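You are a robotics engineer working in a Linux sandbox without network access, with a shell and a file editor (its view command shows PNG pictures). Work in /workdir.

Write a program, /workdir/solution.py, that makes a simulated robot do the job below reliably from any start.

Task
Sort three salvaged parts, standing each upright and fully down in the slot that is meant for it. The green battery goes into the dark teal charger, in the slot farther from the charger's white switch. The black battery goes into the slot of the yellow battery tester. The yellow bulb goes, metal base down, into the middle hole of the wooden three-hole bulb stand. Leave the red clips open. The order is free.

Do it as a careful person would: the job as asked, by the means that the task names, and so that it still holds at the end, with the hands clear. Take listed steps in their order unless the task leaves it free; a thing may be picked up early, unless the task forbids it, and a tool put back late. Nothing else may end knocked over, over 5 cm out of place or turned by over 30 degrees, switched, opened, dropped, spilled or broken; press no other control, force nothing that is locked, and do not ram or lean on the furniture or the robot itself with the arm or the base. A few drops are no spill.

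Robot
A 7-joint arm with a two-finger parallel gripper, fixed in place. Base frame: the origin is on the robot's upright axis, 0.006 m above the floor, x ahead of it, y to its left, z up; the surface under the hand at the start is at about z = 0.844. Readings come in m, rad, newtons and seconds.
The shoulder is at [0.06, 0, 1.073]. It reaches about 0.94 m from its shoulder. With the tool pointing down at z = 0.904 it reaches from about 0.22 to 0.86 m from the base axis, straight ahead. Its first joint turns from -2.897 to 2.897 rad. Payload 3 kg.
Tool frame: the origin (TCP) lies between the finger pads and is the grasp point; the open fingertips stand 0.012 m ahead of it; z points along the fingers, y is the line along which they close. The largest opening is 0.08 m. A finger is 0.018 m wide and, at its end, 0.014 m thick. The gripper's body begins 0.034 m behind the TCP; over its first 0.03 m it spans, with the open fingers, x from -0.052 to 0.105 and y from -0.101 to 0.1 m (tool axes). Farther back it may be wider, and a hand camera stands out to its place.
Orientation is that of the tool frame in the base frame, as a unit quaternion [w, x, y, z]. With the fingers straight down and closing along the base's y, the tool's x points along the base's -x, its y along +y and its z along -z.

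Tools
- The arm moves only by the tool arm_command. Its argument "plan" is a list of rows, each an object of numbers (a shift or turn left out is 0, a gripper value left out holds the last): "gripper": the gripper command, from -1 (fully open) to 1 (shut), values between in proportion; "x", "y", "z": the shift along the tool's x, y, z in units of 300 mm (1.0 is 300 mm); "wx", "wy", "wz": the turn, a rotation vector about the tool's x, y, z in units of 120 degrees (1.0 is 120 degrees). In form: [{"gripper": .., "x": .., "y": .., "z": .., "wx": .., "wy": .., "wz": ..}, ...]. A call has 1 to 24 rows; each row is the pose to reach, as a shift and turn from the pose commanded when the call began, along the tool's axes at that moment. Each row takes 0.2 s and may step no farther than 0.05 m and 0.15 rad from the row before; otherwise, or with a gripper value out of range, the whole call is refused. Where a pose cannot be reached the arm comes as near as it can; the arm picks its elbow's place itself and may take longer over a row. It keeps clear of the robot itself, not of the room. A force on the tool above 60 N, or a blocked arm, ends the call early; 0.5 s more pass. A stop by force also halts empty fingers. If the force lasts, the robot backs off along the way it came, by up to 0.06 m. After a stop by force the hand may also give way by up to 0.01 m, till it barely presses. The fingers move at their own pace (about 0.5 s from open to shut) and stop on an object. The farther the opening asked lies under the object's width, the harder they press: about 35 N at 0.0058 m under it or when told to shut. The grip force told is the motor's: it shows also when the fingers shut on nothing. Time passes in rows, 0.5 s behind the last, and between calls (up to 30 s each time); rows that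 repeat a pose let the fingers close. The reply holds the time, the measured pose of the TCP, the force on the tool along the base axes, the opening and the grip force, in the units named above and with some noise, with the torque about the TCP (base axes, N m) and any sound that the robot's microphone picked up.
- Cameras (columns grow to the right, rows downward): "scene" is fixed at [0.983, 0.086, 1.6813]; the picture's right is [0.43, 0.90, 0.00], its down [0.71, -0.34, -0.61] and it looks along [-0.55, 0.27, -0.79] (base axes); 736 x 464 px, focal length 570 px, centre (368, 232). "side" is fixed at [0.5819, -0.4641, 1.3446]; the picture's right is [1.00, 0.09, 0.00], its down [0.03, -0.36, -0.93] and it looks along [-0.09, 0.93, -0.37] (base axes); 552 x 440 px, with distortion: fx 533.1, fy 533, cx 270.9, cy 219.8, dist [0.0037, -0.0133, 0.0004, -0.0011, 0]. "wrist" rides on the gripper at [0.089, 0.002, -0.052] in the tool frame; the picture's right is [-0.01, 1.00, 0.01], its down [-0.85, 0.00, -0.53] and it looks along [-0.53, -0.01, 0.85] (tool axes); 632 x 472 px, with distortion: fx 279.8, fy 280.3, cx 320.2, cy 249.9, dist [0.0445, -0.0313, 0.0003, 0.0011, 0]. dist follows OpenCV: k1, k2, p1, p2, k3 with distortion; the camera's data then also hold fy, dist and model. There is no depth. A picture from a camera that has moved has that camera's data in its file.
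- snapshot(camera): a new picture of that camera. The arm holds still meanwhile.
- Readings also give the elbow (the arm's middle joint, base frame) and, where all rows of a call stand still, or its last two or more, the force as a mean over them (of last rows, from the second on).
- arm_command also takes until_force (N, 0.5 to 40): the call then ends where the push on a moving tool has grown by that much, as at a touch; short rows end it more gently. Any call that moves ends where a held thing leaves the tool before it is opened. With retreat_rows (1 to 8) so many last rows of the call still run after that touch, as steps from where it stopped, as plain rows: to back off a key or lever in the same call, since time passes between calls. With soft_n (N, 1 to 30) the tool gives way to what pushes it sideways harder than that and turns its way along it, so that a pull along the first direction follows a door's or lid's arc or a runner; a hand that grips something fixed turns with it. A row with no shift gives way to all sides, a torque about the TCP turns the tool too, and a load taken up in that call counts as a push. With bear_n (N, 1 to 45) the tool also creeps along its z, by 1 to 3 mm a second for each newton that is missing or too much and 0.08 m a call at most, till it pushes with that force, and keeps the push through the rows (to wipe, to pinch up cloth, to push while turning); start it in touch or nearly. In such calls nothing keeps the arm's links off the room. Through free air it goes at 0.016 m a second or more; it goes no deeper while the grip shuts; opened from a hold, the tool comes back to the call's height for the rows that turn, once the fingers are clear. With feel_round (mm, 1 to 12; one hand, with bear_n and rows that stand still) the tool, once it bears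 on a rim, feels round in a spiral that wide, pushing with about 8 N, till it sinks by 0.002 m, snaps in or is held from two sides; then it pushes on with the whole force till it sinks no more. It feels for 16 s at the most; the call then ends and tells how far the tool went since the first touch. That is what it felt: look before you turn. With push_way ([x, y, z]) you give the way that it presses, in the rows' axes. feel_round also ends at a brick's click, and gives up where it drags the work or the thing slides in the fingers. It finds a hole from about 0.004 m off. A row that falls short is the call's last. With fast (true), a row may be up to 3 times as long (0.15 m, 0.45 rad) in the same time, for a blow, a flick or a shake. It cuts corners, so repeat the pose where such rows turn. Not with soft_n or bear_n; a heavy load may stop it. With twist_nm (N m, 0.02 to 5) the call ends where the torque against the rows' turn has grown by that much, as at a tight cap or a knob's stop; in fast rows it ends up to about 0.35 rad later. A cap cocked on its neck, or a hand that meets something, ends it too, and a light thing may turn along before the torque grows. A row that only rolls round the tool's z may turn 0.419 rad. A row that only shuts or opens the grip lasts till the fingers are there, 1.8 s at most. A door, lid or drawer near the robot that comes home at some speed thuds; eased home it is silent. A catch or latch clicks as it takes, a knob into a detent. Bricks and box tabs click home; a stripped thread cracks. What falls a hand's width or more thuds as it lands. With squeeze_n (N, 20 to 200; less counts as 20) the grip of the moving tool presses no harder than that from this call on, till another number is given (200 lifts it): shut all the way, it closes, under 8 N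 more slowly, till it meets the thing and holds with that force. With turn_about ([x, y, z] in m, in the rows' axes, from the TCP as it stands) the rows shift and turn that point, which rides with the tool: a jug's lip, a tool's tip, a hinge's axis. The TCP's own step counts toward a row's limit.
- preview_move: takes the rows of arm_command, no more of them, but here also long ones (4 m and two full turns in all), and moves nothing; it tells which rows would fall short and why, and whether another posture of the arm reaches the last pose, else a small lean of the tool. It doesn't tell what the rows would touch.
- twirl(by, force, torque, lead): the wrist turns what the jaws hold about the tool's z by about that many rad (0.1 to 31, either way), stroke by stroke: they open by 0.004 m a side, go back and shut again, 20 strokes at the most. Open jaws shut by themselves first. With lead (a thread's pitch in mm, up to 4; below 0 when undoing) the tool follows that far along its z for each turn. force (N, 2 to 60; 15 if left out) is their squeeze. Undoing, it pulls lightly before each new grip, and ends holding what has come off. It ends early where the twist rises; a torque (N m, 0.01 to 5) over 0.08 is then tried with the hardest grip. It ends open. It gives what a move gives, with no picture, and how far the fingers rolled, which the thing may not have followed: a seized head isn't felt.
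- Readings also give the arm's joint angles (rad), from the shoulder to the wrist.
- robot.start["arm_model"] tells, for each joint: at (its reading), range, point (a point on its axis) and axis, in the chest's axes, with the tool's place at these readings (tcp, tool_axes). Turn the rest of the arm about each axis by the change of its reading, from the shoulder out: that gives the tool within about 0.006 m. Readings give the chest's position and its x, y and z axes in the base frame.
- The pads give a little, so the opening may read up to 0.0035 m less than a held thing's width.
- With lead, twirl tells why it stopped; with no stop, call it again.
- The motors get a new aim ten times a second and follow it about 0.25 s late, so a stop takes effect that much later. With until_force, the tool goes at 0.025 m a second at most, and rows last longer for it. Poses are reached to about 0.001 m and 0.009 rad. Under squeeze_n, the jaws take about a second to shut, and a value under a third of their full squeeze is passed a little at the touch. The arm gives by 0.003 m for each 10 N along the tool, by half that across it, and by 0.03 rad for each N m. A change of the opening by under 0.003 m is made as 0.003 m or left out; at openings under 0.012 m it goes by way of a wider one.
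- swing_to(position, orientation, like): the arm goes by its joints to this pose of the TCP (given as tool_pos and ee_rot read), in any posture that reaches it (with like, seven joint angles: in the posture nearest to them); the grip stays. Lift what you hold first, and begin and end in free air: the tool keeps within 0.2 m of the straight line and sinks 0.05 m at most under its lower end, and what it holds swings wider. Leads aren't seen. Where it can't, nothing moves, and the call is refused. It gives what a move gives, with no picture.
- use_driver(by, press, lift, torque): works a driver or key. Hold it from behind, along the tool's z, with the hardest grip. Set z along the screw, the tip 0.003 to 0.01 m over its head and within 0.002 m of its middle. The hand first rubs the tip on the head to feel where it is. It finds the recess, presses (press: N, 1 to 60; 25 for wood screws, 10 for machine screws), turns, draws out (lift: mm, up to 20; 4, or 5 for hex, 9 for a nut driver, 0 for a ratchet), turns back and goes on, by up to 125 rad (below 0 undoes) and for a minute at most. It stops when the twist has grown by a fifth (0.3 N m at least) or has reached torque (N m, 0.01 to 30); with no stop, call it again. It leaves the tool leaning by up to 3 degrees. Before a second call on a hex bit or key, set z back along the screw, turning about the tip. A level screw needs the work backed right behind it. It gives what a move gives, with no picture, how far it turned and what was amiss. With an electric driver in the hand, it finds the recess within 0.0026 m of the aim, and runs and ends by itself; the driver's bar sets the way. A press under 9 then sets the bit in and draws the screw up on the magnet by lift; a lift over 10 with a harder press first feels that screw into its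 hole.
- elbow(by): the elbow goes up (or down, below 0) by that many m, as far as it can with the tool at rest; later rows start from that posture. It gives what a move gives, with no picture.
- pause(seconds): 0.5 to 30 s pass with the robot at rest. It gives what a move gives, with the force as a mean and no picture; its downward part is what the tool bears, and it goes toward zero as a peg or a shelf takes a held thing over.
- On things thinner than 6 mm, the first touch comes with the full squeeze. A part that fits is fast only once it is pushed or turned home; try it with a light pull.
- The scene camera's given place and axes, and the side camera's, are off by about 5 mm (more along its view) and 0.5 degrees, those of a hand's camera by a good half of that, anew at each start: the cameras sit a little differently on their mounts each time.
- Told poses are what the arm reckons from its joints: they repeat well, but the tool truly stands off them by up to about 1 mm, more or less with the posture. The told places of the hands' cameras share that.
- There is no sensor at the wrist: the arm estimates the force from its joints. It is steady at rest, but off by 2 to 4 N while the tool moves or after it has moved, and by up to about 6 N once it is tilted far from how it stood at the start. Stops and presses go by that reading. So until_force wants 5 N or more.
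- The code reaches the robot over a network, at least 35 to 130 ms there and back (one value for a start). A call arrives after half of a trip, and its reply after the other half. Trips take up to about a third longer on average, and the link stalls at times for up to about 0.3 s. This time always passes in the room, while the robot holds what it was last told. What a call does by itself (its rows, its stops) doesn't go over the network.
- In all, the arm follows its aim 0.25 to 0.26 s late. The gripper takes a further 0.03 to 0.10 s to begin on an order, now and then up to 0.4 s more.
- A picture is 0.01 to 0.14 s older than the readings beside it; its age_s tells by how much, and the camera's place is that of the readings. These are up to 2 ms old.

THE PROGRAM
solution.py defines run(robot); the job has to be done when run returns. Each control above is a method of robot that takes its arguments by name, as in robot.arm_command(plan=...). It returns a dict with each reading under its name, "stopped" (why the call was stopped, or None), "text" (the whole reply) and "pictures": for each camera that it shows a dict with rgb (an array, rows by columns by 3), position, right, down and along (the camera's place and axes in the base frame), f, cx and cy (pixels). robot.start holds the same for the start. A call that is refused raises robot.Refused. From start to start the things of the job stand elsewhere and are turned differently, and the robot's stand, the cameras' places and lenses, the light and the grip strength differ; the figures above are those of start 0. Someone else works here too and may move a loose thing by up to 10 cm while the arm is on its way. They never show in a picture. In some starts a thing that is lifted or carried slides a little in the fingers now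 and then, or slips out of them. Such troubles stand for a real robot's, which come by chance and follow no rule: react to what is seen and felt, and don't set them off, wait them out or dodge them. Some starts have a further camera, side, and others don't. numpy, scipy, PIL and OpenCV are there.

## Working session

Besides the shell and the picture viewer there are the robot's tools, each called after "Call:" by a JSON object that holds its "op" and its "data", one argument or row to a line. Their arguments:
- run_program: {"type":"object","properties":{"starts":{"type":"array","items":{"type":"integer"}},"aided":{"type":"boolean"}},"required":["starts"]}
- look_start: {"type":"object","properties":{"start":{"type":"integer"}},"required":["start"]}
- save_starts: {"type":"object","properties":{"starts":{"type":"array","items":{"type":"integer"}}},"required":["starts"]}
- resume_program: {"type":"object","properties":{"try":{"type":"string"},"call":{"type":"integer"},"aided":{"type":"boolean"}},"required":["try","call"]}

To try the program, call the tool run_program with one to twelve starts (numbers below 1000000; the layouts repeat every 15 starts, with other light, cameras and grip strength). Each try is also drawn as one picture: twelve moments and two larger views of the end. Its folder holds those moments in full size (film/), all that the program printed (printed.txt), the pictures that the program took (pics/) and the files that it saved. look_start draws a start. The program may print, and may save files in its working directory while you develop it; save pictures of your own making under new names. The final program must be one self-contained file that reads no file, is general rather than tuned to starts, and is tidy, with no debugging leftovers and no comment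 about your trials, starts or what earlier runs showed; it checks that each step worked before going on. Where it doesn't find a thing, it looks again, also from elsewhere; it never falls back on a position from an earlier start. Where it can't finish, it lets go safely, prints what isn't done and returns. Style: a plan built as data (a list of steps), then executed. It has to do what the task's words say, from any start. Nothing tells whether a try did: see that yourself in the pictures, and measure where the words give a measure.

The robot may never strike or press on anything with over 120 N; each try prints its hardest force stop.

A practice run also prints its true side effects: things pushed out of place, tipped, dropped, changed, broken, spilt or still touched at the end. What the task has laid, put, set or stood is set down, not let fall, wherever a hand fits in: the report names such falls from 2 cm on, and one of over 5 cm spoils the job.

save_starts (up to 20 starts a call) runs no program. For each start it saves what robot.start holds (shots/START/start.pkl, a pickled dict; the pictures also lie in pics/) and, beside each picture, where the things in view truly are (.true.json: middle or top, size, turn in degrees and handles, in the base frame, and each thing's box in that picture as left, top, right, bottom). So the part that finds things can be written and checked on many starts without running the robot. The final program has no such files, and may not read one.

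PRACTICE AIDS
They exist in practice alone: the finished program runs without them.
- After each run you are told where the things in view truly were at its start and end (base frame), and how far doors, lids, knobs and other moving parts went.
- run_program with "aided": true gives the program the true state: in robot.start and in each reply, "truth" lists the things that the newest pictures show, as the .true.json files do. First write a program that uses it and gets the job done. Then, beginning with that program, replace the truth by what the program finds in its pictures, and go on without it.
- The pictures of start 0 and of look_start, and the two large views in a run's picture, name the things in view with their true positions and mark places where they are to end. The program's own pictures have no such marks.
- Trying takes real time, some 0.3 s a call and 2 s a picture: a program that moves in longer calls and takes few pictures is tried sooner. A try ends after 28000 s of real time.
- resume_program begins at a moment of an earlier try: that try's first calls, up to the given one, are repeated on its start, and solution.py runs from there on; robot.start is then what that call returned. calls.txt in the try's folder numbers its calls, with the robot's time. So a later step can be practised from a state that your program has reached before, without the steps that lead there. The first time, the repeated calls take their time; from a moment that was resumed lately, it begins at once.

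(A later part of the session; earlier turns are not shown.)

Call:
{"op": "run_program", "data": {
  "starts": [3000,3001,3002,3003,3004,3005,3006,3007,3008,3009,3010,3011]
}}

```text
start 3000: the program ran to its end; ended at 242 s after 154 calls; force stops 0; side effects: none; picture: runs/035_start3000/film.png
truly, at the start (base frame, m): rechargeable battery middle [0.437, 0.399, 0.873], turned -157.0 degrees; left charger slot top [0.54, 0.675, 0.878], turned -40.0 degrees; alkaline battery middle [0.448, 0.493, 0.873], turned -30.0 degrees; battery tester slot top [0.507, 0.186, 0.872], turned -46.0 degrees; light bulb middle [0.834, 0.427, 0.937], turned -40.0 degrees; middle bulb stand hole top [0.6, 0.318, 0.856], turned -53.0 degrees; battery tester clip middle [0.523, 0.201, 0.94], turned to 100.0 degrees (shut 0.0, open 100.0); battery tester button middle [0.453, 0.134, 0.875], slid to -0.0 (shut 0.0, open 0.003); battery tester middle [0.481, 0.161, 0.883], turned -46.0 degrees; light bulb middle [0.56, 0.37, 0.909], turned -53.0 degrees; light bulb middle [0.64, 0.265, 0.909], turned -53.0 degrees; bulb stand middle [0.6, 0.318, 0.861], turned -53.0 degrees
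truly, at the end (base frame, m): rechargeable battery middle [0.54, 0.676, 0.903], turned -132.0 degrees; left charger slot top [0.54, 0.675, 0.878], turned -40.0 degrees; alkaline battery middle [0.508, 0.187, 0.897], turned -48.0 degrees; battery tester slot top [0.507, 0.186, 0.872], turned -46.0 degrees; light bulb middle [0.6, 0.317, 0.909], turned 137.0 degrees; middle bulb stand hole top [0.6, 0.318, 0.856], turned -53.0 degrees; battery tester clip middle [0.523, 0.201, 0.94], turned to 100.0 degrees (shut 0.0, open 100.0); light bulb middle [0.56, 0.37, 0.909], turned -53.0 degrees; battery tester button middle [0.453, 0.134, 0.875], slid to -0.0 (shut 0.0, open 0.003); battery tray middle [0.407, 0.465, 0.854], turned -24.0 degrees; battery tester middle [0.481, 0.161, 0.883], turned -46.0 degrees; light bulb middle [0.64, 0.265, 0.909], turned -53.0 degrees; bulb stand middle [0.6, 0.318, 0.861], turned -53.0 degrees; used battery box middle [0.41, 0.608, 0.88], turned -40.0 degrees
truly, parts that move: battery tester clip turns from 0 (shut) to 100 (open) degrees: 100 at the start, 100 to 100 on the way, 100 at the end; battery tester button slides from 0 (shut) to 3 (open) mm: -0 at the start, -0 to -0 on the way, -0 at the end; battery charger switch turns from -12 (shut) to 12 (open) degrees: -12 at the start, -12 to -12 on the way, -12 at the end; right charger clip turns from 0 (shut) to 100 (open) degrees: 100 at the start, 100 to 100 on the way, 100 at the end; left charger clip turns from 0 (shut) to 100 (open) degrees: 100 at the start, 100 to 100 on the way, 100 at the end; blue cabinet drawer in the fifth row and first col slides from 0 (shut) to 95 (open) mm: 0 at the start, 0 to 0 on the way, 0 at the end; blue cabinet drawer in the fifth row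 and third col slides from 0 (shut) to 95 (open) mm: 0 at the start, 0 to 0 on the way, 0 at the end; bulb tester switch turns from -12 (shut) to 12 (open) degrees: -12 at the start, -12 to -12 on the way, -12 at the end

start 3001: the program ran to its end; ended at 282 s after 170 calls; force stops 0; side effects: none; picture: runs/035_start3001/film.png
truly, at the start (base frame, m): rechargeable battery middle [0.575, 0.301, 0.887], turned -164.0 degrees; left charger slot top [0.822, 0.41, 0.891], turned -85.0 degrees; alkaline battery middle [0.589, 0.37, 0.887], turned -31.0 degrees; battery tester slot top [0.448, 0.086, 0.885], turned -98.0 degrees; light bulb middle [0.857, 0.027, 0.95], turned -85.0 degrees; middle bulb stand hole top [0.612, 0.107, 0.869], turned -94.0 degrees; battery tester clip middle [0.47, 0.083, 0.953], turned to 100.0 degrees (shut 0.0, open 100.0); battery tester button middle [0.373, 0.096, 0.888], slid to -0.0 (shut 0.0, open 0.003); battery tester middle [0.413, 0.091, 0.896], turned -98.0 degrees; light bulb middle [0.616, 0.173, 0.922], turned -94.0 degrees; battery tray middle [0.565, 0.371, 0.867], turned -78.0 degrees; light bulb middle [0.608, 0.041, 0.922], turned -94.0 degrees; bulb stand middle [0.612, 0.107, 0.874], turned -94.0 degrees
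truly, at the end (base frame, m): rechargeable battery middle [0.823, 0.41, 0.917], turned -139.0 degrees; left charger slot top [0.822, 0.41, 0.891], turned -85.0 degrees; alkaline battery middle [0.449, 0.086, 0.911], turned -62.0 degrees; battery tester slot top [0.449, 0.086, 0.885], turned -98.0 degrees; light bulb middle [0.609, 0.107, 0.922], turned 94.0 degrees; middle bulb stand hole top [0.611, 0.106, 0.869], turned -94.0 degrees; battery tester clip middle [0.47, 0.083, 0.954], turned to 100.0 degrees (shut 0.0, open 100.0); light bulb middle [0.615, 0.172, 0.922], turned -94.0 degrees; battery tester button middle [0.373, 0.096, 0.888], slid to -0.0 (shut 0.0, open 0.003); light bulb middle [0.607, 0.041, 0.922], turned -94.0 degrees; battery tester middle [0.413, 0.091, 0.896], turned -98.0 degrees; bulb stand middle [0.611, 0.106, 0.874], turned -94.0 degrees; battery tray middle [0.565, 0.371, 0.867], turned -78.0 degrees; game disc middle [0.607, -0.096, 0.879], turned -85.0 degrees; disc rest middle [0.607, -0.096, 0.868], turned -85.0 degrees
truly, parts that move: battery tester clip turns from 0 (shut) to 100 (open) degrees: 100 at the start, 100 to 100 on the way, 100 at the end; battery tester button slides from 0 (shut) to 3 (open) mm: -0 at the start, -0 to -0 on the way, -0 at the end; battery charger switch turns from -12 (shut) to 12 (open) degrees: -12 at the start, -12 to -12 on the way, -12 at the end; right charger clip turns from 0 (shut) to 100 (open) degrees: 100 at the start, 100 to 100 on the way, 100 at the end; left charger clip turns from 0 (shut) to 100 (open) degrees: 100 at the start, 100 to 100 on the way, 100 at the end; blue cabinet drawer in the fifth row and first col slides from 0 (shut) to 95 (open) mm: 0 at the start, 0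 to 0 on the way, 0 at the end; bulb tester switch turns from -12 (shut) to 12 (open) degrees: -12 at the start, -12 to -12 on the way, -12 at the end; blue cabinet drawer in the fifth row and fifth col slides from 0 (shut) to 95 (open) mm: 0 at the start, 0 to 0 on the way, 0 at the end
Trying again: standing the green battery in the charger, as it slid in the fingers.

start 3002: the program ran to its end; ended at 314 s after 193 calls; force stops 0; side effects: none; picture: runs/035_start3002/film.png
truly, at the start (base frame, m): rechargeable battery middle [0.298, 0.562, 0.883], turned -74.0 degrees; left charger slot top [0.432, 0.803, 0.888], turned -42.0 degrees; alkaline battery middle [0.359, 0.588, 0.883], turned -137.0 degrees; battery tester slot top [0.369, 0.321, 0.882], turned -31.0 degrees; light bulb middle [0.717, 0.544, 0.947], turned -42.0 degrees; middle bulb stand hole top [0.479, 0.433, 0.865], turned -48.0 degrees; battery tray middle [0.269, 0.596, 0.864], turned -36.0 degrees
truly, at the end (base frame, m): rechargeable battery middle [0.431, 0.803, 0.914], turned -50.0 degrees; left charger slot top [0.432, 0.803, 0.888], turned -42.0 degrees; alkaline battery middle [0.369, 0.322, 0.907], turned -92.0 degrees; battery tester slot top [0.37, 0.322, 0.882], turned -31.0 degrees; light bulb middle [0.48, 0.432, 0.919], turned 144.0 degrees; middle bulb stand hole top [0.479, 0.433, 0.865], turned -48.0 degrees; battery tester clip middle [0.381, 0.34, 0.95], turned to 100.0 degrees (shut 0.0, open 100.0); battery tester button middle [0.331, 0.256, 0.885], slid to -0.0 (shut 0.0, open 0.003); light bulb middle [0.434, 0.482, 0.919], turned -48.0 degrees; battery tester middle [0.351, 0.291, 0.893], turned -31.0 degrees; light bulb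 middle [0.523, 0.384, 0.919], turned -48.0 degrees; bulb stand middle [0.479, 0.433, 0.871], turned -48.0 degrees; battery tray middle [0.269, 0.596, 0.864], turned -36.0 degrees; game disc middle [0.615, 0.284, 0.876], turned -42.0 degrees
truly, parts that move: battery tester clip turns from 0 (shut) to 100 (open) degrees: 100 at the start, 100 to 100 on the way, 100 at the end; battery tester button slides from 0 (shut) to 3 (open) mm: -0 at the start, -0 to -0 on the way, -0 at the end; top left bench drawer slides from 0 (shut) to 560 (open) mm: 0 at the start, 0 to 0 on the way, 0 at the end; battery charger switch turns from -12 (shut) to 12 (open) degrees: -12 at the start, -12 to -12 on the way, -12 at the end; right charger clip turns from 0 (shut) to 100 (open) degrees: 100 at the start, 100 to 100 on the way, 100 at the end; left charger clip turns from 0 (shut) to 100 (open) degrees: 100 at the start, 100 to 100 on the way, 100 at the end; blue cabinet drawer in the fifth row and first col slides from 0 (shut) to 95 (open) mm: 0 at the start, 0 to 0 on the way, 0 at the end; blue cabinet drawer in the fifth row and second co slides from 0 (shut) to 95 (open) mm: 0 at the start, 0 to 0 on the way, 0 at the end
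Trying again: standing the black battery in the tester, as it slipped out of the fingers.
Trying again: standing the green battery in the charger, as it slid in the fingers.

start 3003: the program ran to its end; ended at 258 s after 158 calls; force stops 0; side effects: none; picture: runs/035_start3003/film.png
truly, at the start (base frame, m): rechargeable battery middle [0.601, 0.135, 0.877], turned -48.0 degrees; left charger slot top [0.832, 0.108, 0.882], turned -90.0 degrees; alkaline battery middle [0.601, -0.005, 0.877], turned 86.0 degrees; battery tester slot top [0.437, -0.167, 0.876], turned -77.0 degrees; light bulb middle [0.831, -0.278, 0.941], turned -90.0 degrees; middle bulb stand hole top [0.599, -0.167, 0.859], turned -106.0 degrees; battery tester clip middle [0.458, -0.163, 0.944], turned to 100.0 degrees (shut 0.0, open 100.0); light bulb middle [0.617, -0.103, 0.913], turned -106.0 degrees; light bulb middle [0.581, -0.231, 0.913], turned -106.0 degrees; bulb stand middle [0.599, -0.167, 0.865], turned -106.0 degrees; battery tester middle [0.402, -0.175, 0.887], turned -77.0 degrees; battery tester button middle [0.363, -0.184, 0.879], slid to -0.0 (shut 0.0, open 0.003); wooden bead middle [0.902, -0.123, 1.235], turned -110.0 degrees; battery tray middle [0.571, 0.077, 0.858], turned -92.0 degrees; cork middle [0.902, -0.042, 1.238], turned -127.0 degrees; six millimetre hex bolt middle [0.901, -0.204, 1.298], turned 165.0 degrees
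truly, at the end (base frame, m): rechargeable battery middle [0.832, 0.107, 0.907], turned -50.0 degrees; left charger slot top [0.832, 0.108, 0.882], turned -90.0 degrees; alkaline battery middle [0.437, -0.168, 0.901], turned 131.0 degrees; battery tester slot top [0.437, -0.167, 0.876], turned -77.0 degrees; light bulb middle [0.598, -0.167, 0.913], turned 90.0 degrees; middle bulb stand hole top [0.599, -0.167, 0.859], turned -106.0 degrees; battery tester clip middle [0.458, -0.163, 0.944], turned to 100.0 degrees (shut 0.0, open 100.0); light bulb middle [0.617, -0.103, 0.913], turned -106.0 degrees; battery tray middle [0.571, 0.077, 0.858], turned -92.0 degrees; light bulb middle [0.581, -0.231, 0.913], turned -106.0 degrees; battery tester middle [0.402, -0.175, 0.887], turned -77.0 degrees; battery tester button middle [0.363, -0.184, 0.879], slid to -0.0 (shut 0.0, open 0.003); bulb stand middle [0.599, -0.167, 0.865], turned -106.0 degrees; used battery box middle [0.697, 0.163, 0.885], turned -90.0 degrees; right charger clip middle [0.853, 0.067, 0.95], turned to 100.0 degrees (shut 0.0, open 100.0); battery charger switch middle [0.823, 0.013, 0.888], turned to -12.0 degrees (shut -12.0, open 12.0)
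truly, parts that move: battery tester clip turns from 0 (shut) to 100 (open) degrees: 100 at the start, 100 to 100 on the way, 100 at the end; battery tester button slides from 0 (shut) to 3 (open) mm: -0 at the start, -0 to -0 on the way, -0 at the end; right charger clip turns from 0 (shut) to 100 (open) degrees: 100 at the start, 100 to 100 on the way, 100 at the end; left charger clip turns from 0 (shut) to 100 (open) degrees: 100 at the start, 100 to 100 on the way, 100 at the end; battery charger switch turns from -12 (shut) to 12 (open) degrees: -12 at the start, -12 to -12 on the way, -12 at the end; blue cabinet drawer in the fifth row and first col slides from 0 (shut) to 95 (open) mm: 0 at the start, 0 to 0 on the way, 0 at the end; bulb tester switch turns from -12 (shut) to 12 (open) degrees: -12 at the start, -12 to -12 on the way, -12 at the end; blue cabinet drawer in the fifth row and third col slides from 0 (shut) to 95 (open) mm: 0 at the start, 0 to 0 on the way, 0 at the end

start 3004: the program ran to its end; ended at 246 s after 152 calls; force stops 0; side effects: none; picture: runs/035_start3004/film.png
truly, at the start (base frame, m): rechargeable battery middle [0.571, 0.282, 0.879], turned 52.0 degrees; left charger slot top [0.85, 0.258, 0.884], turned -87.0 degrees; alkaline battery middle [0.548, 0.161, 0.879], turned 83.0 degrees; battery tester slot top [0.454, -0.045, 0.878], turned -86.0 degrees; light bulb middle [0.867, -0.126, 0.943], turned -87.0 degrees; middle bulb stand hole top [0.628, -0.019, 0.861], turned -95.0 degrees
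truly, at the end (base frame, m): rechargeable battery middle [0.851, 0.258, 0.909], turned 38.0 degrees; left charger slot top [0.85, 0.258, 0.884], turned -87.0 degrees; alkaline battery middle [0.455, -0.045, 0.903], turned 74.0 degrees; battery tester slot top [0.454, -0.045, 0.878], turned -86.0 degrees; light bulb middle [0.627, -0.019, 0.915], turned 93.0 degrees; middle bulb stand hole top [0.627, -0.019, 0.861], turned -95.0 degrees; battery tester clip middle [0.476, -0.043, 0.946], turned to 100.0 degrees (shut 0.0, open 100.0); light bulb middle [0.633, 0.047, 0.915], turned -95.0 degrees; battery tray middle [0.593, 0.222, 0.86], turned -91.0 degrees; battery tester button middle [0.378, -0.05, 0.881], slid to -0.0 (shut 0.0, open 0.003); battery tester middle [0.418, -0.047, 0.889], turned -86.0 degrees; light bulb middle [0.621, -0.085, 0.915], turned -95.0 degrees; bulb stand middle [0.627, -0.019, 0.867], turned -95.0 degrees; used battery box middle [0.713, 0.307, 0.884], turned -87.0 degrees
truly, parts that move: battery tester clip turns from 0 (shut) to 100 (open) degrees: 100 at the start, 100 to 100 on the way, 100 at the end; battery tester button slides from 0 (shut) to 3 (open) mm: -0 at the start, -0 to -0 on the way, -0 at the end; top left bench drawer slides from 0 (shut) to 560 (open) mm: 0 at the start, 0 to 0 on the way, 0 at the end; battery charger switch turns from -12 (shut) to 12 (open) degrees: -12 at the start, -12 to -12 on the way, -12 at the end; right charger clip turns from 0 (shut) to 100 (open) degrees: 100 at the start, 100 to 100 on the way, 100 at the end; left charger clip turns from 0 (shut) to 100 (open) degrees: 100 at the start, 100 to 100 on the way, 100 at the end; bulb tester switch turns from -12 (shut) to 12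 (open) degrees: -12 at the start, -12 to -12 on the way, -12 at the end; blue cabinet drawer in the fifth row and fifth col slides from 0 (shut) to 95 (open) mm: 0 at the start, 0 to 0 on the way, 0 at the end
Trying again: standing the yellow bulb in the bulb stand, as it turned in the fingers and would not stand straight.

start 3005: the program ran to its end; ended at 297 s after 180 calls; force stops 0; side effects: none; picture: runs/035_start3005/film.png
truly, at the start (base frame, m): rechargeable battery middle [0.489, -0.308, 0.886], turned -58.0 degrees; left charger slot top [0.689, -0.529, 0.89], turned -137.0 degrees; alkaline battery middle [0.524, -0.252, 0.886], turned -169.0 degrees; battery tester slot top [0.226, -0.413, 0.884], turned -124.0 degrees; light bulb middle [0.406, -0.79, 0.949], turned -137.0 degrees; middle bulb stand hole top [0.337, -0.539, 0.868], turned -140.0 degrees; battery tester clip middle [0.243, -0.425, 0.953], turned to 100.0 degrees (shut 0.0, open 100.0); light bulb middle [0.388, -0.496, 0.921], turned -140.0 degrees; battery tester button middle [0.163, -0.37, 0.887], slid to -0.0 (shut 0.0, open 0.003); battery tester middle [0.196, -0.393, 0.895], turned -124.0 degrees; battery tray middle [0.504, -0.353, 0.866], turned -131.0 degrees; light bulb middle [0.286, -0.581, 0.921], turned -140.0 degrees; bulb stand middle [0.337, -0.539, 0.873], turned -140.0 degrees; used battery box middle [0.638, -0.393, 0.892], turned -137.0 degrees
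truly, at the end (base frame, m): rechargeable battery middle [0.69, -0.53, 0.916], turned -57.0 degrees; left charger slot top [0.689, -0.529, 0.89], turned -137.0 degrees; alkaline battery middle [0.227, -0.415, 0.91], turned -157.0 degrees; battery tester slot top [0.227, -0.415, 0.884], turned -124.0 degrees; light bulb middle [0.337, -0.538, 0.921], turned 48.0 degrees; middle bulb stand hole top [0.337, -0.539, 0.868], turned -140.0 degrees; battery tester clip middle [0.245, -0.427, 0.953], turned to 100.0 degrees (shut 0.0, open 100.0); light bulb middle [0.388, -0.497, 0.921], turned -140.0 degrees; battery tester button middle [0.164, -0.372, 0.888], slid to -0.0 (shut 0.0, open 0.003); battery tester middle [0.197, -0.395, 0.895], turned -124.0 degrees; battery tray middle [0.504, -0.353, 0.866], turned -131.0 degrees; light bulb middle [0.286, -0.581, 0.921], turned -140.0 degrees; bulb stand middle [0.337, -0.539, 0.873], turned -140.0 degrees; used battery box middle [0.638, -0.393, 0.892], turned -137.0 degrees
truly, parts that move: battery tester clip turns from 0 (shut) to 100 (open) degrees: 100 at the start, 100 to 100 on the way, 100 at the end; battery tester button slides from 0 (shut) to 3 (open) mm: -0 at the start, -0 to -0 on the way, -0 at the end; battery charger switch turns from -12 (shut) to 12 (open) degrees: -12 at the start, -12 to -12 on the way, -12 at the end; right charger clip turns from 0 (shut) to 100 (open) degrees: 100 at the start, 100 to 100 on the way, 100 at the end; left charger clip turns from 0 (shut) to 100 (open) degrees: 100 at the start, 100 to 100 on the way, 100 at the end; blue cabinet drawer in the fifth row and first col slides from 0 (shut) to 95 (open) mm: 0 at the start, 0 to 0 on the way, 0 at the end; blue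 cabinet drawer in the fifth row and second co slides from 0 (shut) to 95 (open) mm: 0 at the start, 0 to 0 on the way, 0 at the end; bulb tester switch turns from -12 (shut) to 12 (open) degrees: -12 at the start, -12 to -12 on the way, -12 at the end

start 3006: the program ran to its end; ended at 296 s after 185 calls; force stops 0; side effects: none; picture: runs/035_start3006/film.png
truly, at the start (base frame, m): rechargeable battery middle [0.621, 0.237, 0.876], turned 73.0 degrees; left charger slot top [0.857, 0.325, 0.881], turned -88.0 degrees; alkaline battery middle [0.559, 0.332, 0.876], turned 104.0 degrees; battery tester slot top [0.449, 0.037, 0.875], turned -81.0 degrees; light bulb middle [0.868, -0.06, 0.94], turned -88.0 degrees; middle bulb stand hole top [0.617, 0.044, 0.858], turned -71.0 degrees; battery tester clip middle [0.47, 0.04, 0.943], turned to 100.0 degrees (shut 0.0, open 100.0); battery tester button middle [0.374, 0.025, 0.878], slid to -0.0 (shut 0.0, open 0.003); battery tester middle [0.413, 0.031, 0.886], turned -81.0 degrees; light bulb middle [0.596, 0.107, 0.912], turned -71.0 degrees; battery tray middle [0.6, 0.292, 0.857], turned -80.0 degrees; light bulb middle [0.638, -0.018, 0.912], turned -71.0 degrees; bulb stand middle [0.617, 0.044, 0.864], turned -71.0 degrees
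truly, at the end (base frame, m): rechargeable battery middle [0.859, 0.325, 0.907], turned 108.0 degrees; left charger slot top [0.858, 0.325, 0.881], turned -89.0 degrees; alkaline battery middle [0.449, 0.037, 0.9], turned 81.0 degrees; battery tester slot top [0.449, 0.037, 0.875], turned -81.0 degrees; light bulb middle [0.617, 0.043, 0.912], turned -62.0 degrees; middle bulb stand hole top [0.617, 0.044, 0.858], turned -71.0 degrees; battery tester clip middle [0.47, 0.04, 0.943], turned to 100.0 degrees (shut 0.0, open 100.0); light bulb middle [0.596, 0.107, 0.912], turned -71.0 degrees; battery tester button middle [0.374, 0.025, 0.878], slid to -0.0 (shut 0.0, open 0.003); battery tester middle [0.413, 0.031, 0.886], turned -81.0 degrees; light bulb middle [0.638, -0.018, 0.912], turned -71.0 degrees; battery tray middle [0.6, 0.292, 0.857], turned -80.0 degrees; bulb stand middle [0.617, 0.044, 0.864], turned -71.0 degrees; used battery box middle [0.72, 0.376, 0.883], turned -88.0 degrees
truly, parts that move: battery tester clip turns from 0 (shut) to 100 (open) degrees: 100 at the start, 100 to 100 on the way, 100 at the end; battery tester button slides from 0 (shut) to 3 (open) mm: -0 at the start, -0 to -0 on the way, -0 at the end; top left bench drawer slides from 0 (shut) to 560 (open) mm: 0 at the start, 0 to 0 on the way, 0 at the end; battery charger switch turns from -12 (shut) to 12 (open) degrees: -12 at the start, -12 to -12 on the way, -12 at the end; right charger clip turns from 0 (shut) to 100 (open) degrees: 100 at the start, 100 to 100 on the way, 100 at the end; left charger clip turns from 0 (shut) to 100 (open) degrees: 100 at the start, 100 to 100 on the way, 100 at the end; bulb tester switch turns from -12 (shut) to 12 (open) degrees: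 -12 at the start, -12 to -12 on the way, -12 at the end; blue cabinet drawer in the fifth row and fifth col slides from 0 (shut) to 95 (open) mm: 0 at the start, 0 to 0 on the way, 0 at the end
Trying again: standing the black battery in the tester, as it slid in the fingers.
Trying again: standing the green battery in the charger, as it slipped out of the fingers.

start 3007: the program ran to its end; ended at 239 s after 143 calls; force stops 0; side effects: none; picture: runs/035_start3007/film.png
truly, at the start (base frame, m): rechargeable battery middle [0.653, -0.171, 0.885], turned 95.0 degrees; left charger slot top [0.772, -0.386, 0.889], turned -136.0 degrees; alkaline battery middle [0.531, -0.179, 0.885], turned 24.0 degrees; battery tester slot top [0.28, -0.289, 0.883], turned -137.0 degrees; light bulb middle [0.496, -0.654, 0.948], turned -136.0 degrees; middle bulb stand hole top [0.399, -0.408, 0.867], turned -135.0 degrees
truly, at the end (base frame, m): rechargeable battery middle [0.772, -0.386, 0.915], turned 78.0 degrees; left charger slot top [0.772, -0.386, 0.889], turned -136.0 degrees; alkaline battery middle [0.281, -0.289, 0.909], turned 11.0 degrees; battery tester slot top [0.28, -0.289, 0.883], turned -137.0 degrees; light bulb middle [0.398, -0.407, 0.92], turned 52.0 degrees; middle bulb stand hole top [0.399, -0.408, 0.867], turned -135.0 degrees; battery tester clip middle [0.295, -0.305, 0.952], turned to 100.0 degrees (shut 0.0, open 100.0); light bulb middle [0.446, -0.361, 0.92], turned -135.0 degrees; battery tester button middle [0.229, -0.233, 0.886], slid to -0.0 (shut 0.0, open 0.003); battery tray middle [0.569, -0.219, 0.865], turned -126.0 degrees; light bulb middle [0.352, -0.454, 0.92], turned -135.0 degrees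; battery tester middle [0.256, -0.263, 0.894], turned -137.0 degrees; bulb stand middle [0.399, -0.408, 0.872], turned -135.0 degrees; used battery box middle [0.717, -0.251, 0.891], turned -136.0 degrees; spare drawer knob middle [0.714, -0.54, 1.186], turned -71.0 degrees; battery charger switch middle [0.698, -0.446, 0.896], turned to -12.0 degrees (shut -12.0, open 12.0)
truly, parts that move: battery tester clip turns from 0 (shut) to 100 (open) degrees: 100 at the start, 100 to 100 on the way, 100 at the end; battery tester button slides from 0 (shut) to 3 (open) mm: -0 at the start, -0 to -0 on the way, -0 at the end; top left bench drawer slides from 0 (shut) to 560 (open) mm: 0 at the start, 0 to 0 on the way, 0 at the end; battery charger switch turns from -12 (shut) to 12 (open) degrees: -12 at the start, -12 to -12 on the way, -12 at the end; right charger clip turns from 0 (shut) to 100 (open) degrees: 100 at the start, 100 to 100 on the way, 100 at the end; left charger clip turns from 0 (shut) to 100 (open) degrees: 100 at the start, 100 to 100 on the way, 100 at the end; blue cabinet drawer in the fifth row and first col slides from 0 (shut) to 95 (open) mm: 0 at the start, 0 to 0 on the way, 0 at the end; bulb tester switch turns from -12 (shut) to 12 (open) degrees: -12 at the start, -12 to -12 on the way, -12 at the end

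start 3008: the program ran to its end; ended at 274 s after 167 calls; force stops 0; side effects: none; picture: runs/035_start3008/film.png
truly, at the start (base frame, m): rechargeable battery middle [0.539, 0.123, 0.889], turned -13.0 degrees; left charger slot top [0.801, 0.274, 0.893], turned -83.0 degrees; alkaline battery middle [0.513, 0.237, 0.889], turned -87.0 degrees; battery tester slot top [0.432, -0.063, 0.887], turned -83.0 degrees; light bulb middle [0.846, -0.108, 0.952], turned -83.0 degrees; middle bulb stand hole top [0.59, -0.036, 0.871], turned -78.0 degrees; battery tray middle [0.56, 0.212, 0.869], turned -69.0 degrees; light bulb middle [0.576, 0.028, 0.924], turned -78.0 degrees; used battery box middle [0.66, 0.313, 0.896], turned -83.0 degrees; battery tester clip middle [0.453, -0.06, 0.956], turned to 100.0 degrees (shut 0.0, open 100.0); battery tester button middle [0.357, -0.072, 0.89], slid to -0.0 (shut 0.0, open 0.003); battery tester middle [0.396, -0.067, 0.898], turned -83.0 degrees
truly, at the end (base frame, m): rechargeable battery middle [0.802, 0.274, 0.919], turned -6.0 degrees; left charger slot top [0.801, 0.274, 0.893], turned -83.0 degrees; alkaline battery middle [0.432, -0.062, 0.913], turned -107.0 degrees; battery tester slot top [0.432, -0.063, 0.887], turned -83.0 degrees; light bulb middle [0.59, -0.036, 0.924], turned 123.0 degrees; middle bulb stand hole top [0.59, -0.036, 0.871], turned -78.0 degrees; light bulb middle [0.576, 0.028, 0.924], turned -78.0 degrees; battery tester clip middle [0.453, -0.06, 0.956], turned to 100.0 degrees (shut 0.0, open 100.0); battery tray middle [0.56, 0.212, 0.869], turned -69.0 degrees; battery tester button middle [0.357, -0.072, 0.891], slid to -0.0 (shut 0.0, open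 0.003); light bulb middle [0.604, -0.101, 0.924], turned -78.0 degrees; battery tester middle [0.396, -0.067, 0.898], turned -83.0 degrees; bulb stand middle [0.59, -0.036, 0.876], turned -78.0 degrees; used battery box middle [0.66, 0.313, 0.896], turned -83.0 degrees; cabinet foot middle [0.878, 0.214, 1.185], turned -35.0 degrees; right charger clip middle [0.827, 0.237, 0.962], turned to 100.0 degrees (shut 0.0, open 100.0)
truly, parts that move: battery tester clip turns from 0 (shut) to 100 (open) degrees: 100 at the start, 100 to 100 on the way, 100 at the end; battery tester button slides from 0 (shut) to 3 (open) mm: -0 at the start, -0 to -0 on the way, -0 at the end; right charger clip turns from 0 (shut) to 100 (open) degrees: 100 at the start, 100 to 100 on the way, 100 at the end; left charger clip turns from 0 (shut) to 100 (open) degrees: 100 at the start, 100 to 100 on the way, 100 at the end; battery charger switch turns from -12 (shut) to 12 (open) degrees: -12 at the start, -12 to -12 on the way, -12 at the end; top left bench drawer slides from 0 (shut) to 560 (open) mm: 0 at the start, 0 to 0 on the way, 0 at the end; bulb tester switch turns from -12 (shut) to 12 (open) degrees: -12 at the start, -12 to -12 on the way, -12 at the end; blue cabinet drawer in the fifth row and fifth col slides from 0 (shut) to 95 (open) mm: 0 at the start, 0 to 0 on the way, 0 at the end
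Trying again: standing the green battery in the charger, as it slipped out of the fingers.

start 3009: the program ran to its end; ended at 292 s after 183 calls; force stops 0; side effects: none; picture: runs/035_start3009/film.png
truly, at the start (base frame, m): rechargeable battery middle [0.442, 0.438, 0.888], turned 24.0 degrees; left charger slot top [0.642, 0.6, 0.893], turned -51.0 degrees; alkaline battery middle [0.516, 0.395, 0.888], turned -47.0 degrees; battery tester slot top [0.51, 0.137, 0.887], turned -37.0 degrees; light bulb middle [0.887, 0.303, 0.952], turned -51.0 degrees; middle bulb stand hole top [0.641, 0.238, 0.87], turned -63.0 degrees; battery tester button middle [0.465, 0.076, 0.89], slid to -0.0 (shut 0.0, open 0.003); battery tester clip middle [0.523, 0.155, 0.955], turned to 100.0 degrees (shut 0.0, open 100.0); battery tester middle [0.489, 0.109, 0.898], turned -37.0 degrees; light bulb middle [0.67, 0.179, 0.924], turned -63.0 degrees
truly, at the end (base frame, m): rechargeable battery middle [0.643, 0.601, 0.918], turned 26.0 degrees; left charger slot top [0.642, 0.6, 0.893], turned -51.0 degrees; alkaline battery middle [0.51, 0.139, 0.912], turned -10.0 degrees; battery tester slot top [0.51, 0.137, 0.887], turned -37.0 degrees; light bulb middle [0.639, 0.236, 0.924], turned 130.0 degrees; middle bulb stand hole top [0.639, 0.237, 0.87], turned -63.0 degrees; battery tester clip middle [0.523, 0.155, 0.955], turned to 100.0 degrees (shut 0.0, open 100.0); light bulb middle [0.61, 0.296, 0.924], turned -63.0 degrees; battery tray middle [0.457, 0.417, 0.869], turned -57.0 degrees; battery tester button middle [0.465, 0.076, 0.89], slid to -0.0 (shut 0.0, open 0.003); battery tester middle [0.488, 0.109, 0.898], turned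 -37.0 degrees; light bulb middle [0.669, 0.178, 0.924], turned -63.0 degrees; bulb stand middle [0.639, 0.237, 0.876], turned -63.0 degrees; used battery box middle [0.503, 0.557, 0.895], turned -51.0 degrees
truly, parts that move: battery tester button slides from 0 (shut) to 3 (open) mm: -0 at the start, -0 to -0 on the way, -0 at the end; battery tester clip turns from 0 (shut) to 100 (open) degrees: 100 at the start, 100 to 100 on the way, 100 at the end; battery charger switch turns from -12 (shut) to 12 (open) degrees: -12 at the start, -12 to -12 on the way, -12 at the end; right charger clip turns from 0 (shut) to 100 (open) degrees: 100 at the start, 100 to 100 on the way, 100 at the end; left charger clip turns from 0 (shut) to 100 (open) degrees: 100 at the start, 100 to 100 on the way, 100 at the end; blue cabinet drawer in the fifth row and first col slides from 0 (shut) to 95 (open) mm: 0 at the start, 0 to 0 on the way, 0 at the end; bulb tester switch turns from -12 (shut) to 12 (open) degrees: -12 at the start, -12 to -12 on the way, -12 at the end; blue cabinet drawer in the fifth row and fourth co slides from 0 (shut) to 95 (open) mm: 0 at the start, 0 to 0 on the way, 0 at the end
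Trying again: standing the yellow bulb in the bulb stand, as it turned in the fingers and would not stand straight.
Trying again: standing the yellow bulb in the bulb stand, as it turned in the fingers and would not stand straight.

start 3010: the program ran to its end; ended at 259 s after 157 calls; force stops 0; side effects: none; picture: runs/035_start3010/film.png
truly, at the start (base frame, m): rechargeable battery middle [0.584, -0.036, 0.879], turned 119.0 degrees; left charger slot top [0.832, 0.047, 0.884], turned -93.0 degrees; alkaline battery middle [0.584, 0.114, 0.879], turned -35.0 degrees; battery tester slot top [0.421, -0.217, 0.878], turned -81.0 degrees; light bulb middle [0.814, -0.337, 0.943], turned -93.0 degrees; middle bulb stand hole top [0.58, -0.224, 0.861], turned -75.0 degrees; battery tester clip middle [0.442, -0.213, 0.946], turned to 100.0 degrees (shut 0.0, open 100.0); light bulb middle [0.563, -0.16, 0.915], turned -75.0 degrees; battery tester button middle [0.346, -0.229, 0.881], slid to -0.0 (shut 0.0, open 0.003); battery tester middle [0.385, -0.223, 0.889], turned -81.0 degrees; light bulb middle [0.597, -0.288, 0.915], turned -75.0 degrees; bulb stand middle [0.58, -0.224, 0.867], turned -75.0 degrees; battery tray middle [0.573, 0.042, 0.86], turned -80.0 degrees; game disc middle [0.55, -0.425, 0.871], turned -93.0 degrees; disc rest middle [0.55, -0.425, 0.86], turned -93.0 degrees
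truly, at the end (base frame, m): rechargeable battery middle [0.832, 0.046, 0.909], turned 154.0 degrees; left charger slot top [0.832, 0.047, 0.884], turned -93.0 degrees; alkaline battery middle [0.421, -0.217, 0.903], turned -20.0 degrees; battery tester slot top [0.421, -0.217, 0.878], turned -81.0 degrees; light bulb middle [0.58, -0.225, 0.915], turned -58.0 degrees; middle bulb stand hole top [0.58, -0.224, 0.861], turned -75.0 degrees; light bulb middle [0.564, -0.16, 0.915], turned -75.0 degrees; battery tester clip middle [0.442, -0.214, 0.946], turned to 100.0 degrees (shut 0.0, open 100.0); battery tray middle [0.573, 0.042, 0.86], turned -80.0 degrees; used battery box middle [0.7, 0.108, 0.887], turned -93.0 degrees; battery tester middle [0.386, -0.223, 0.889], turned -81.0 degrees; battery tester button middle [0.346, -0.229, 0.881], slid to -0.0 (shut 0.0, open 0.003); light bulb middle [0.597, -0.288, 0.915], turned -75.0 degrees; bulb stand middle [0.58, -0.224, 0.867], turned -75.0 degrees; cabinet foot middle [0.899, -0.024, 1.174], turned -45.0 degrees; right charger clip middle [0.852, 0.006, 0.952], turned to 100.0 degrees (shut 0.0, open 100.0)
truly, parts that move: battery tester clip turns from 0 (shut) to 100 (open) degrees: 100 at the start, 100 to 100 on the way, 100 at the end; battery tester button slides from 0 (shut) to 3 (open) mm: -0 at the start, -0 to -0 on the way, -0 at the end; right charger clip turns from 0 (shut) to 100 (open) degrees: 100 at the start, 100 to 100 on the way, 100 at the end; left charger clip turns from 0 (shut) to 100 (open) degrees: 100 at the start, 100 to 100 on the way, 100 at the end; top left bench drawer slides from 0 (shut) to 560 (open) mm: 0 at the start, 0 to 0 on the way, 0 at the end; battery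 charger switch turns from -12 (shut) to 12 (open) degrees: -12 at the start, -12 to -12 on the way, -12 at the end; blue cabinet drawer in the fifth row and first col slides from 0 (shut) to 95 (open) mm: 0 at the start, 0 to 0 on the way, 0 at the end; bulb tester switch turns from -12 (shut) to 12 (open) degrees: -12 at the start, -12 to -12 on the way, -12 at the end

start 3011: the program ran to its end; ended at 252 s after 150 calls; force stops 0; side effects: none; picture: runs/035_start3011/film.png
truly, at the start (base frame, m): rechargeable battery middle [0.543, 0.127, 0.871], turned -59.0 degrees; left charger slot top [0.831, 0.197, 0.876], turned -89.0 degrees; alkaline battery middle [0.584, 0.114, 0.871], turned 111.0 degrees; battery tester slot top [0.438, -0.103, 0.87], turned -94.0 degrees; light bulb middle [0.84, -0.188, 0.935], turned -89.0 degrees; middle bulb stand hole top [0.609, -0.085, 0.853], turned -70.0 degrees; battery tester clip middle [0.459, -0.105, 0.938], turned to 100.0 degrees (shut 0.0, open 100.0); light bulb middle [0.586, -0.023, 0.907], turned -70.0 degrees; battery tester button middle [0.362, -0.099, 0.873], slid to -0.0 (shut 0.0, open 0.003); battery tester middle [0.402, -0.101, 0.881], turned -94.0 degrees; battery tray middle [0.583, 0.153, 0.852], turned -69.0 degrees; light bulb middle [0.632, -0.147, 0.907], turned -70.0 degrees; bulb stand middle [0.609, -0.085, 0.859], turned -70.0 degrees; used battery box middle [0.695, 0.249, 0.878], turned -89.0 degrees
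truly, at the end (base frame, m): rechargeable battery middle [0.832, 0.197, 0.901], turned -33.0 degrees; left charger slot top [0.831, 0.197, 0.876], turned -89.0 degrees; alkaline battery middle [0.439, -0.105, 0.895], turned 123.0 degrees; battery tester slot top [0.438, -0.103, 0.87], turned -94.0 degrees; light bulb middle [0.608, -0.084, 0.907], turned -58.0 degrees; middle bulb stand hole top [0.609, -0.085, 0.853], turned -70.0 degrees; light bulb middle [0.586, -0.023, 0.907], turned -70.0 degrees; battery tester clip middle [0.459, -0.105, 0.938], turned to 100.0 degrees (shut 0.0, open 100.0); battery tray middle [0.583, 0.153, 0.852], turned -69.0 degrees; battery tester button middle [0.362, -0.099, 0.873], slid to -0.0 (shut 0.0, open 0.003); battery tester middle [0.402, -0.101, 0.881], turned -94.0 degrees; light bulb middle [0.632, -0.147, 0.907], turned -70.0 degrees; bulb stand middle [0.609, -0.085, 0.859], turned -70.0 degrees; used battery box middle [0.695, 0.249, 0.878], turned -89.0 degrees; spare drawer knob middle [0.905, 0.049, 1.172], turned -24.0 degrees; right charger clip middle [0.854, 0.157, 0.944], turned to 100.0 degrees (shut 0.0, open 100.0)
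truly, parts that move: battery tester clip turns from 0 (shut) to 100 (open) degrees: 100 at the start, 100 to 100 on the way, 100 at the end; battery tester button slides from 0 (shut) to 3 (open) mm: -0 at the start, -0 to -0 on the way, -0 at the end; right charger clip turns from 0 (shut) to 100 (open) degrees: 100 at the start, 100 to 100 on the way, 100 at the end; left charger clip turns from 0 (shut) to 100 (open) degrees: 100 at the start, 100 to 100 on the way, 100 at the end; top left bench drawer slides from 0 (shut) to 560 (open) mm: 0 at the start, 0 to 0 on the way, 0 at the end; battery charger switch turns from -12 (shut) to 12 (open) degrees: -12 at the start, -12 to -12 on the way, -12 at the end; blue cabinet drawer in the fifth row and first col slides from 0 (shut) to 95 (open) mm: 0 at the start, 0 to 0 on the way, 0 at the end; blue cabinet drawer in the fifth row and second co slides from 0 (shut) to 95 (open) mm: 0 at the start, 0 to 0 on the way, 0 at the end
```

```bash
cd /workdir/dev; python3 - <<'EOF'
import cv2,numpy as np
ims=[cv2.imread(f'/workdir/runs/035_start{s}/film.png')[600:] for s in (3001,3009,3005)]
cv2.imwrite('m1.png',np.vstack(ims))
EOF
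md5sum ../solution.py
```

```text
59bfb63bde8ccef2447792c1dd017487  ../solution.py
```

View /workdir/dev/m1.png

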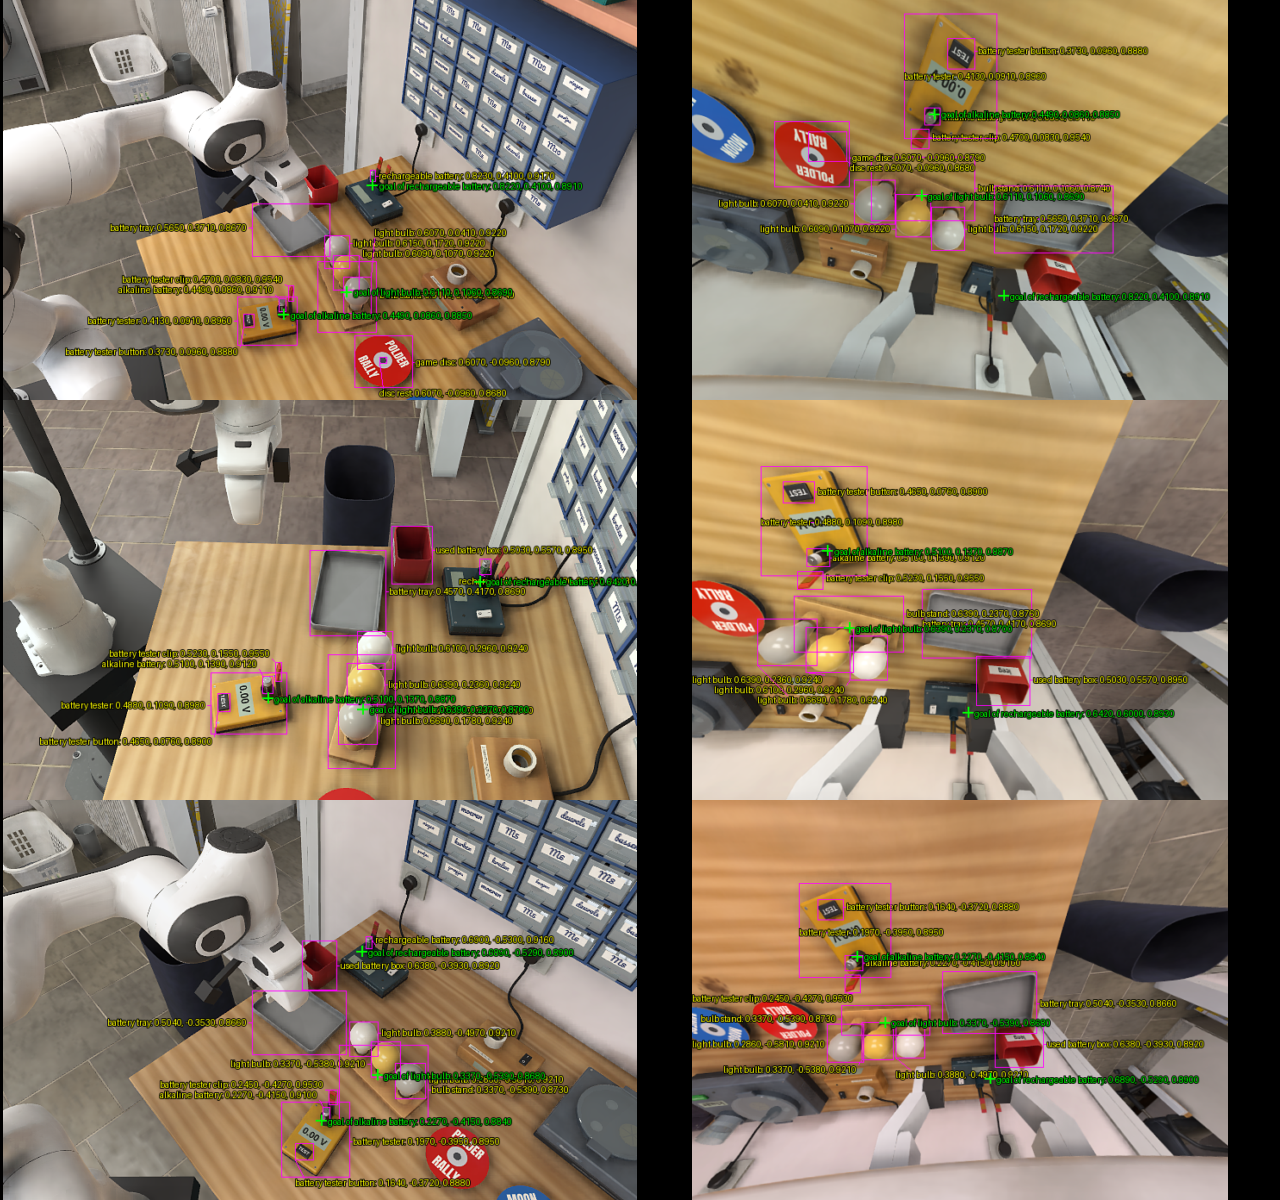

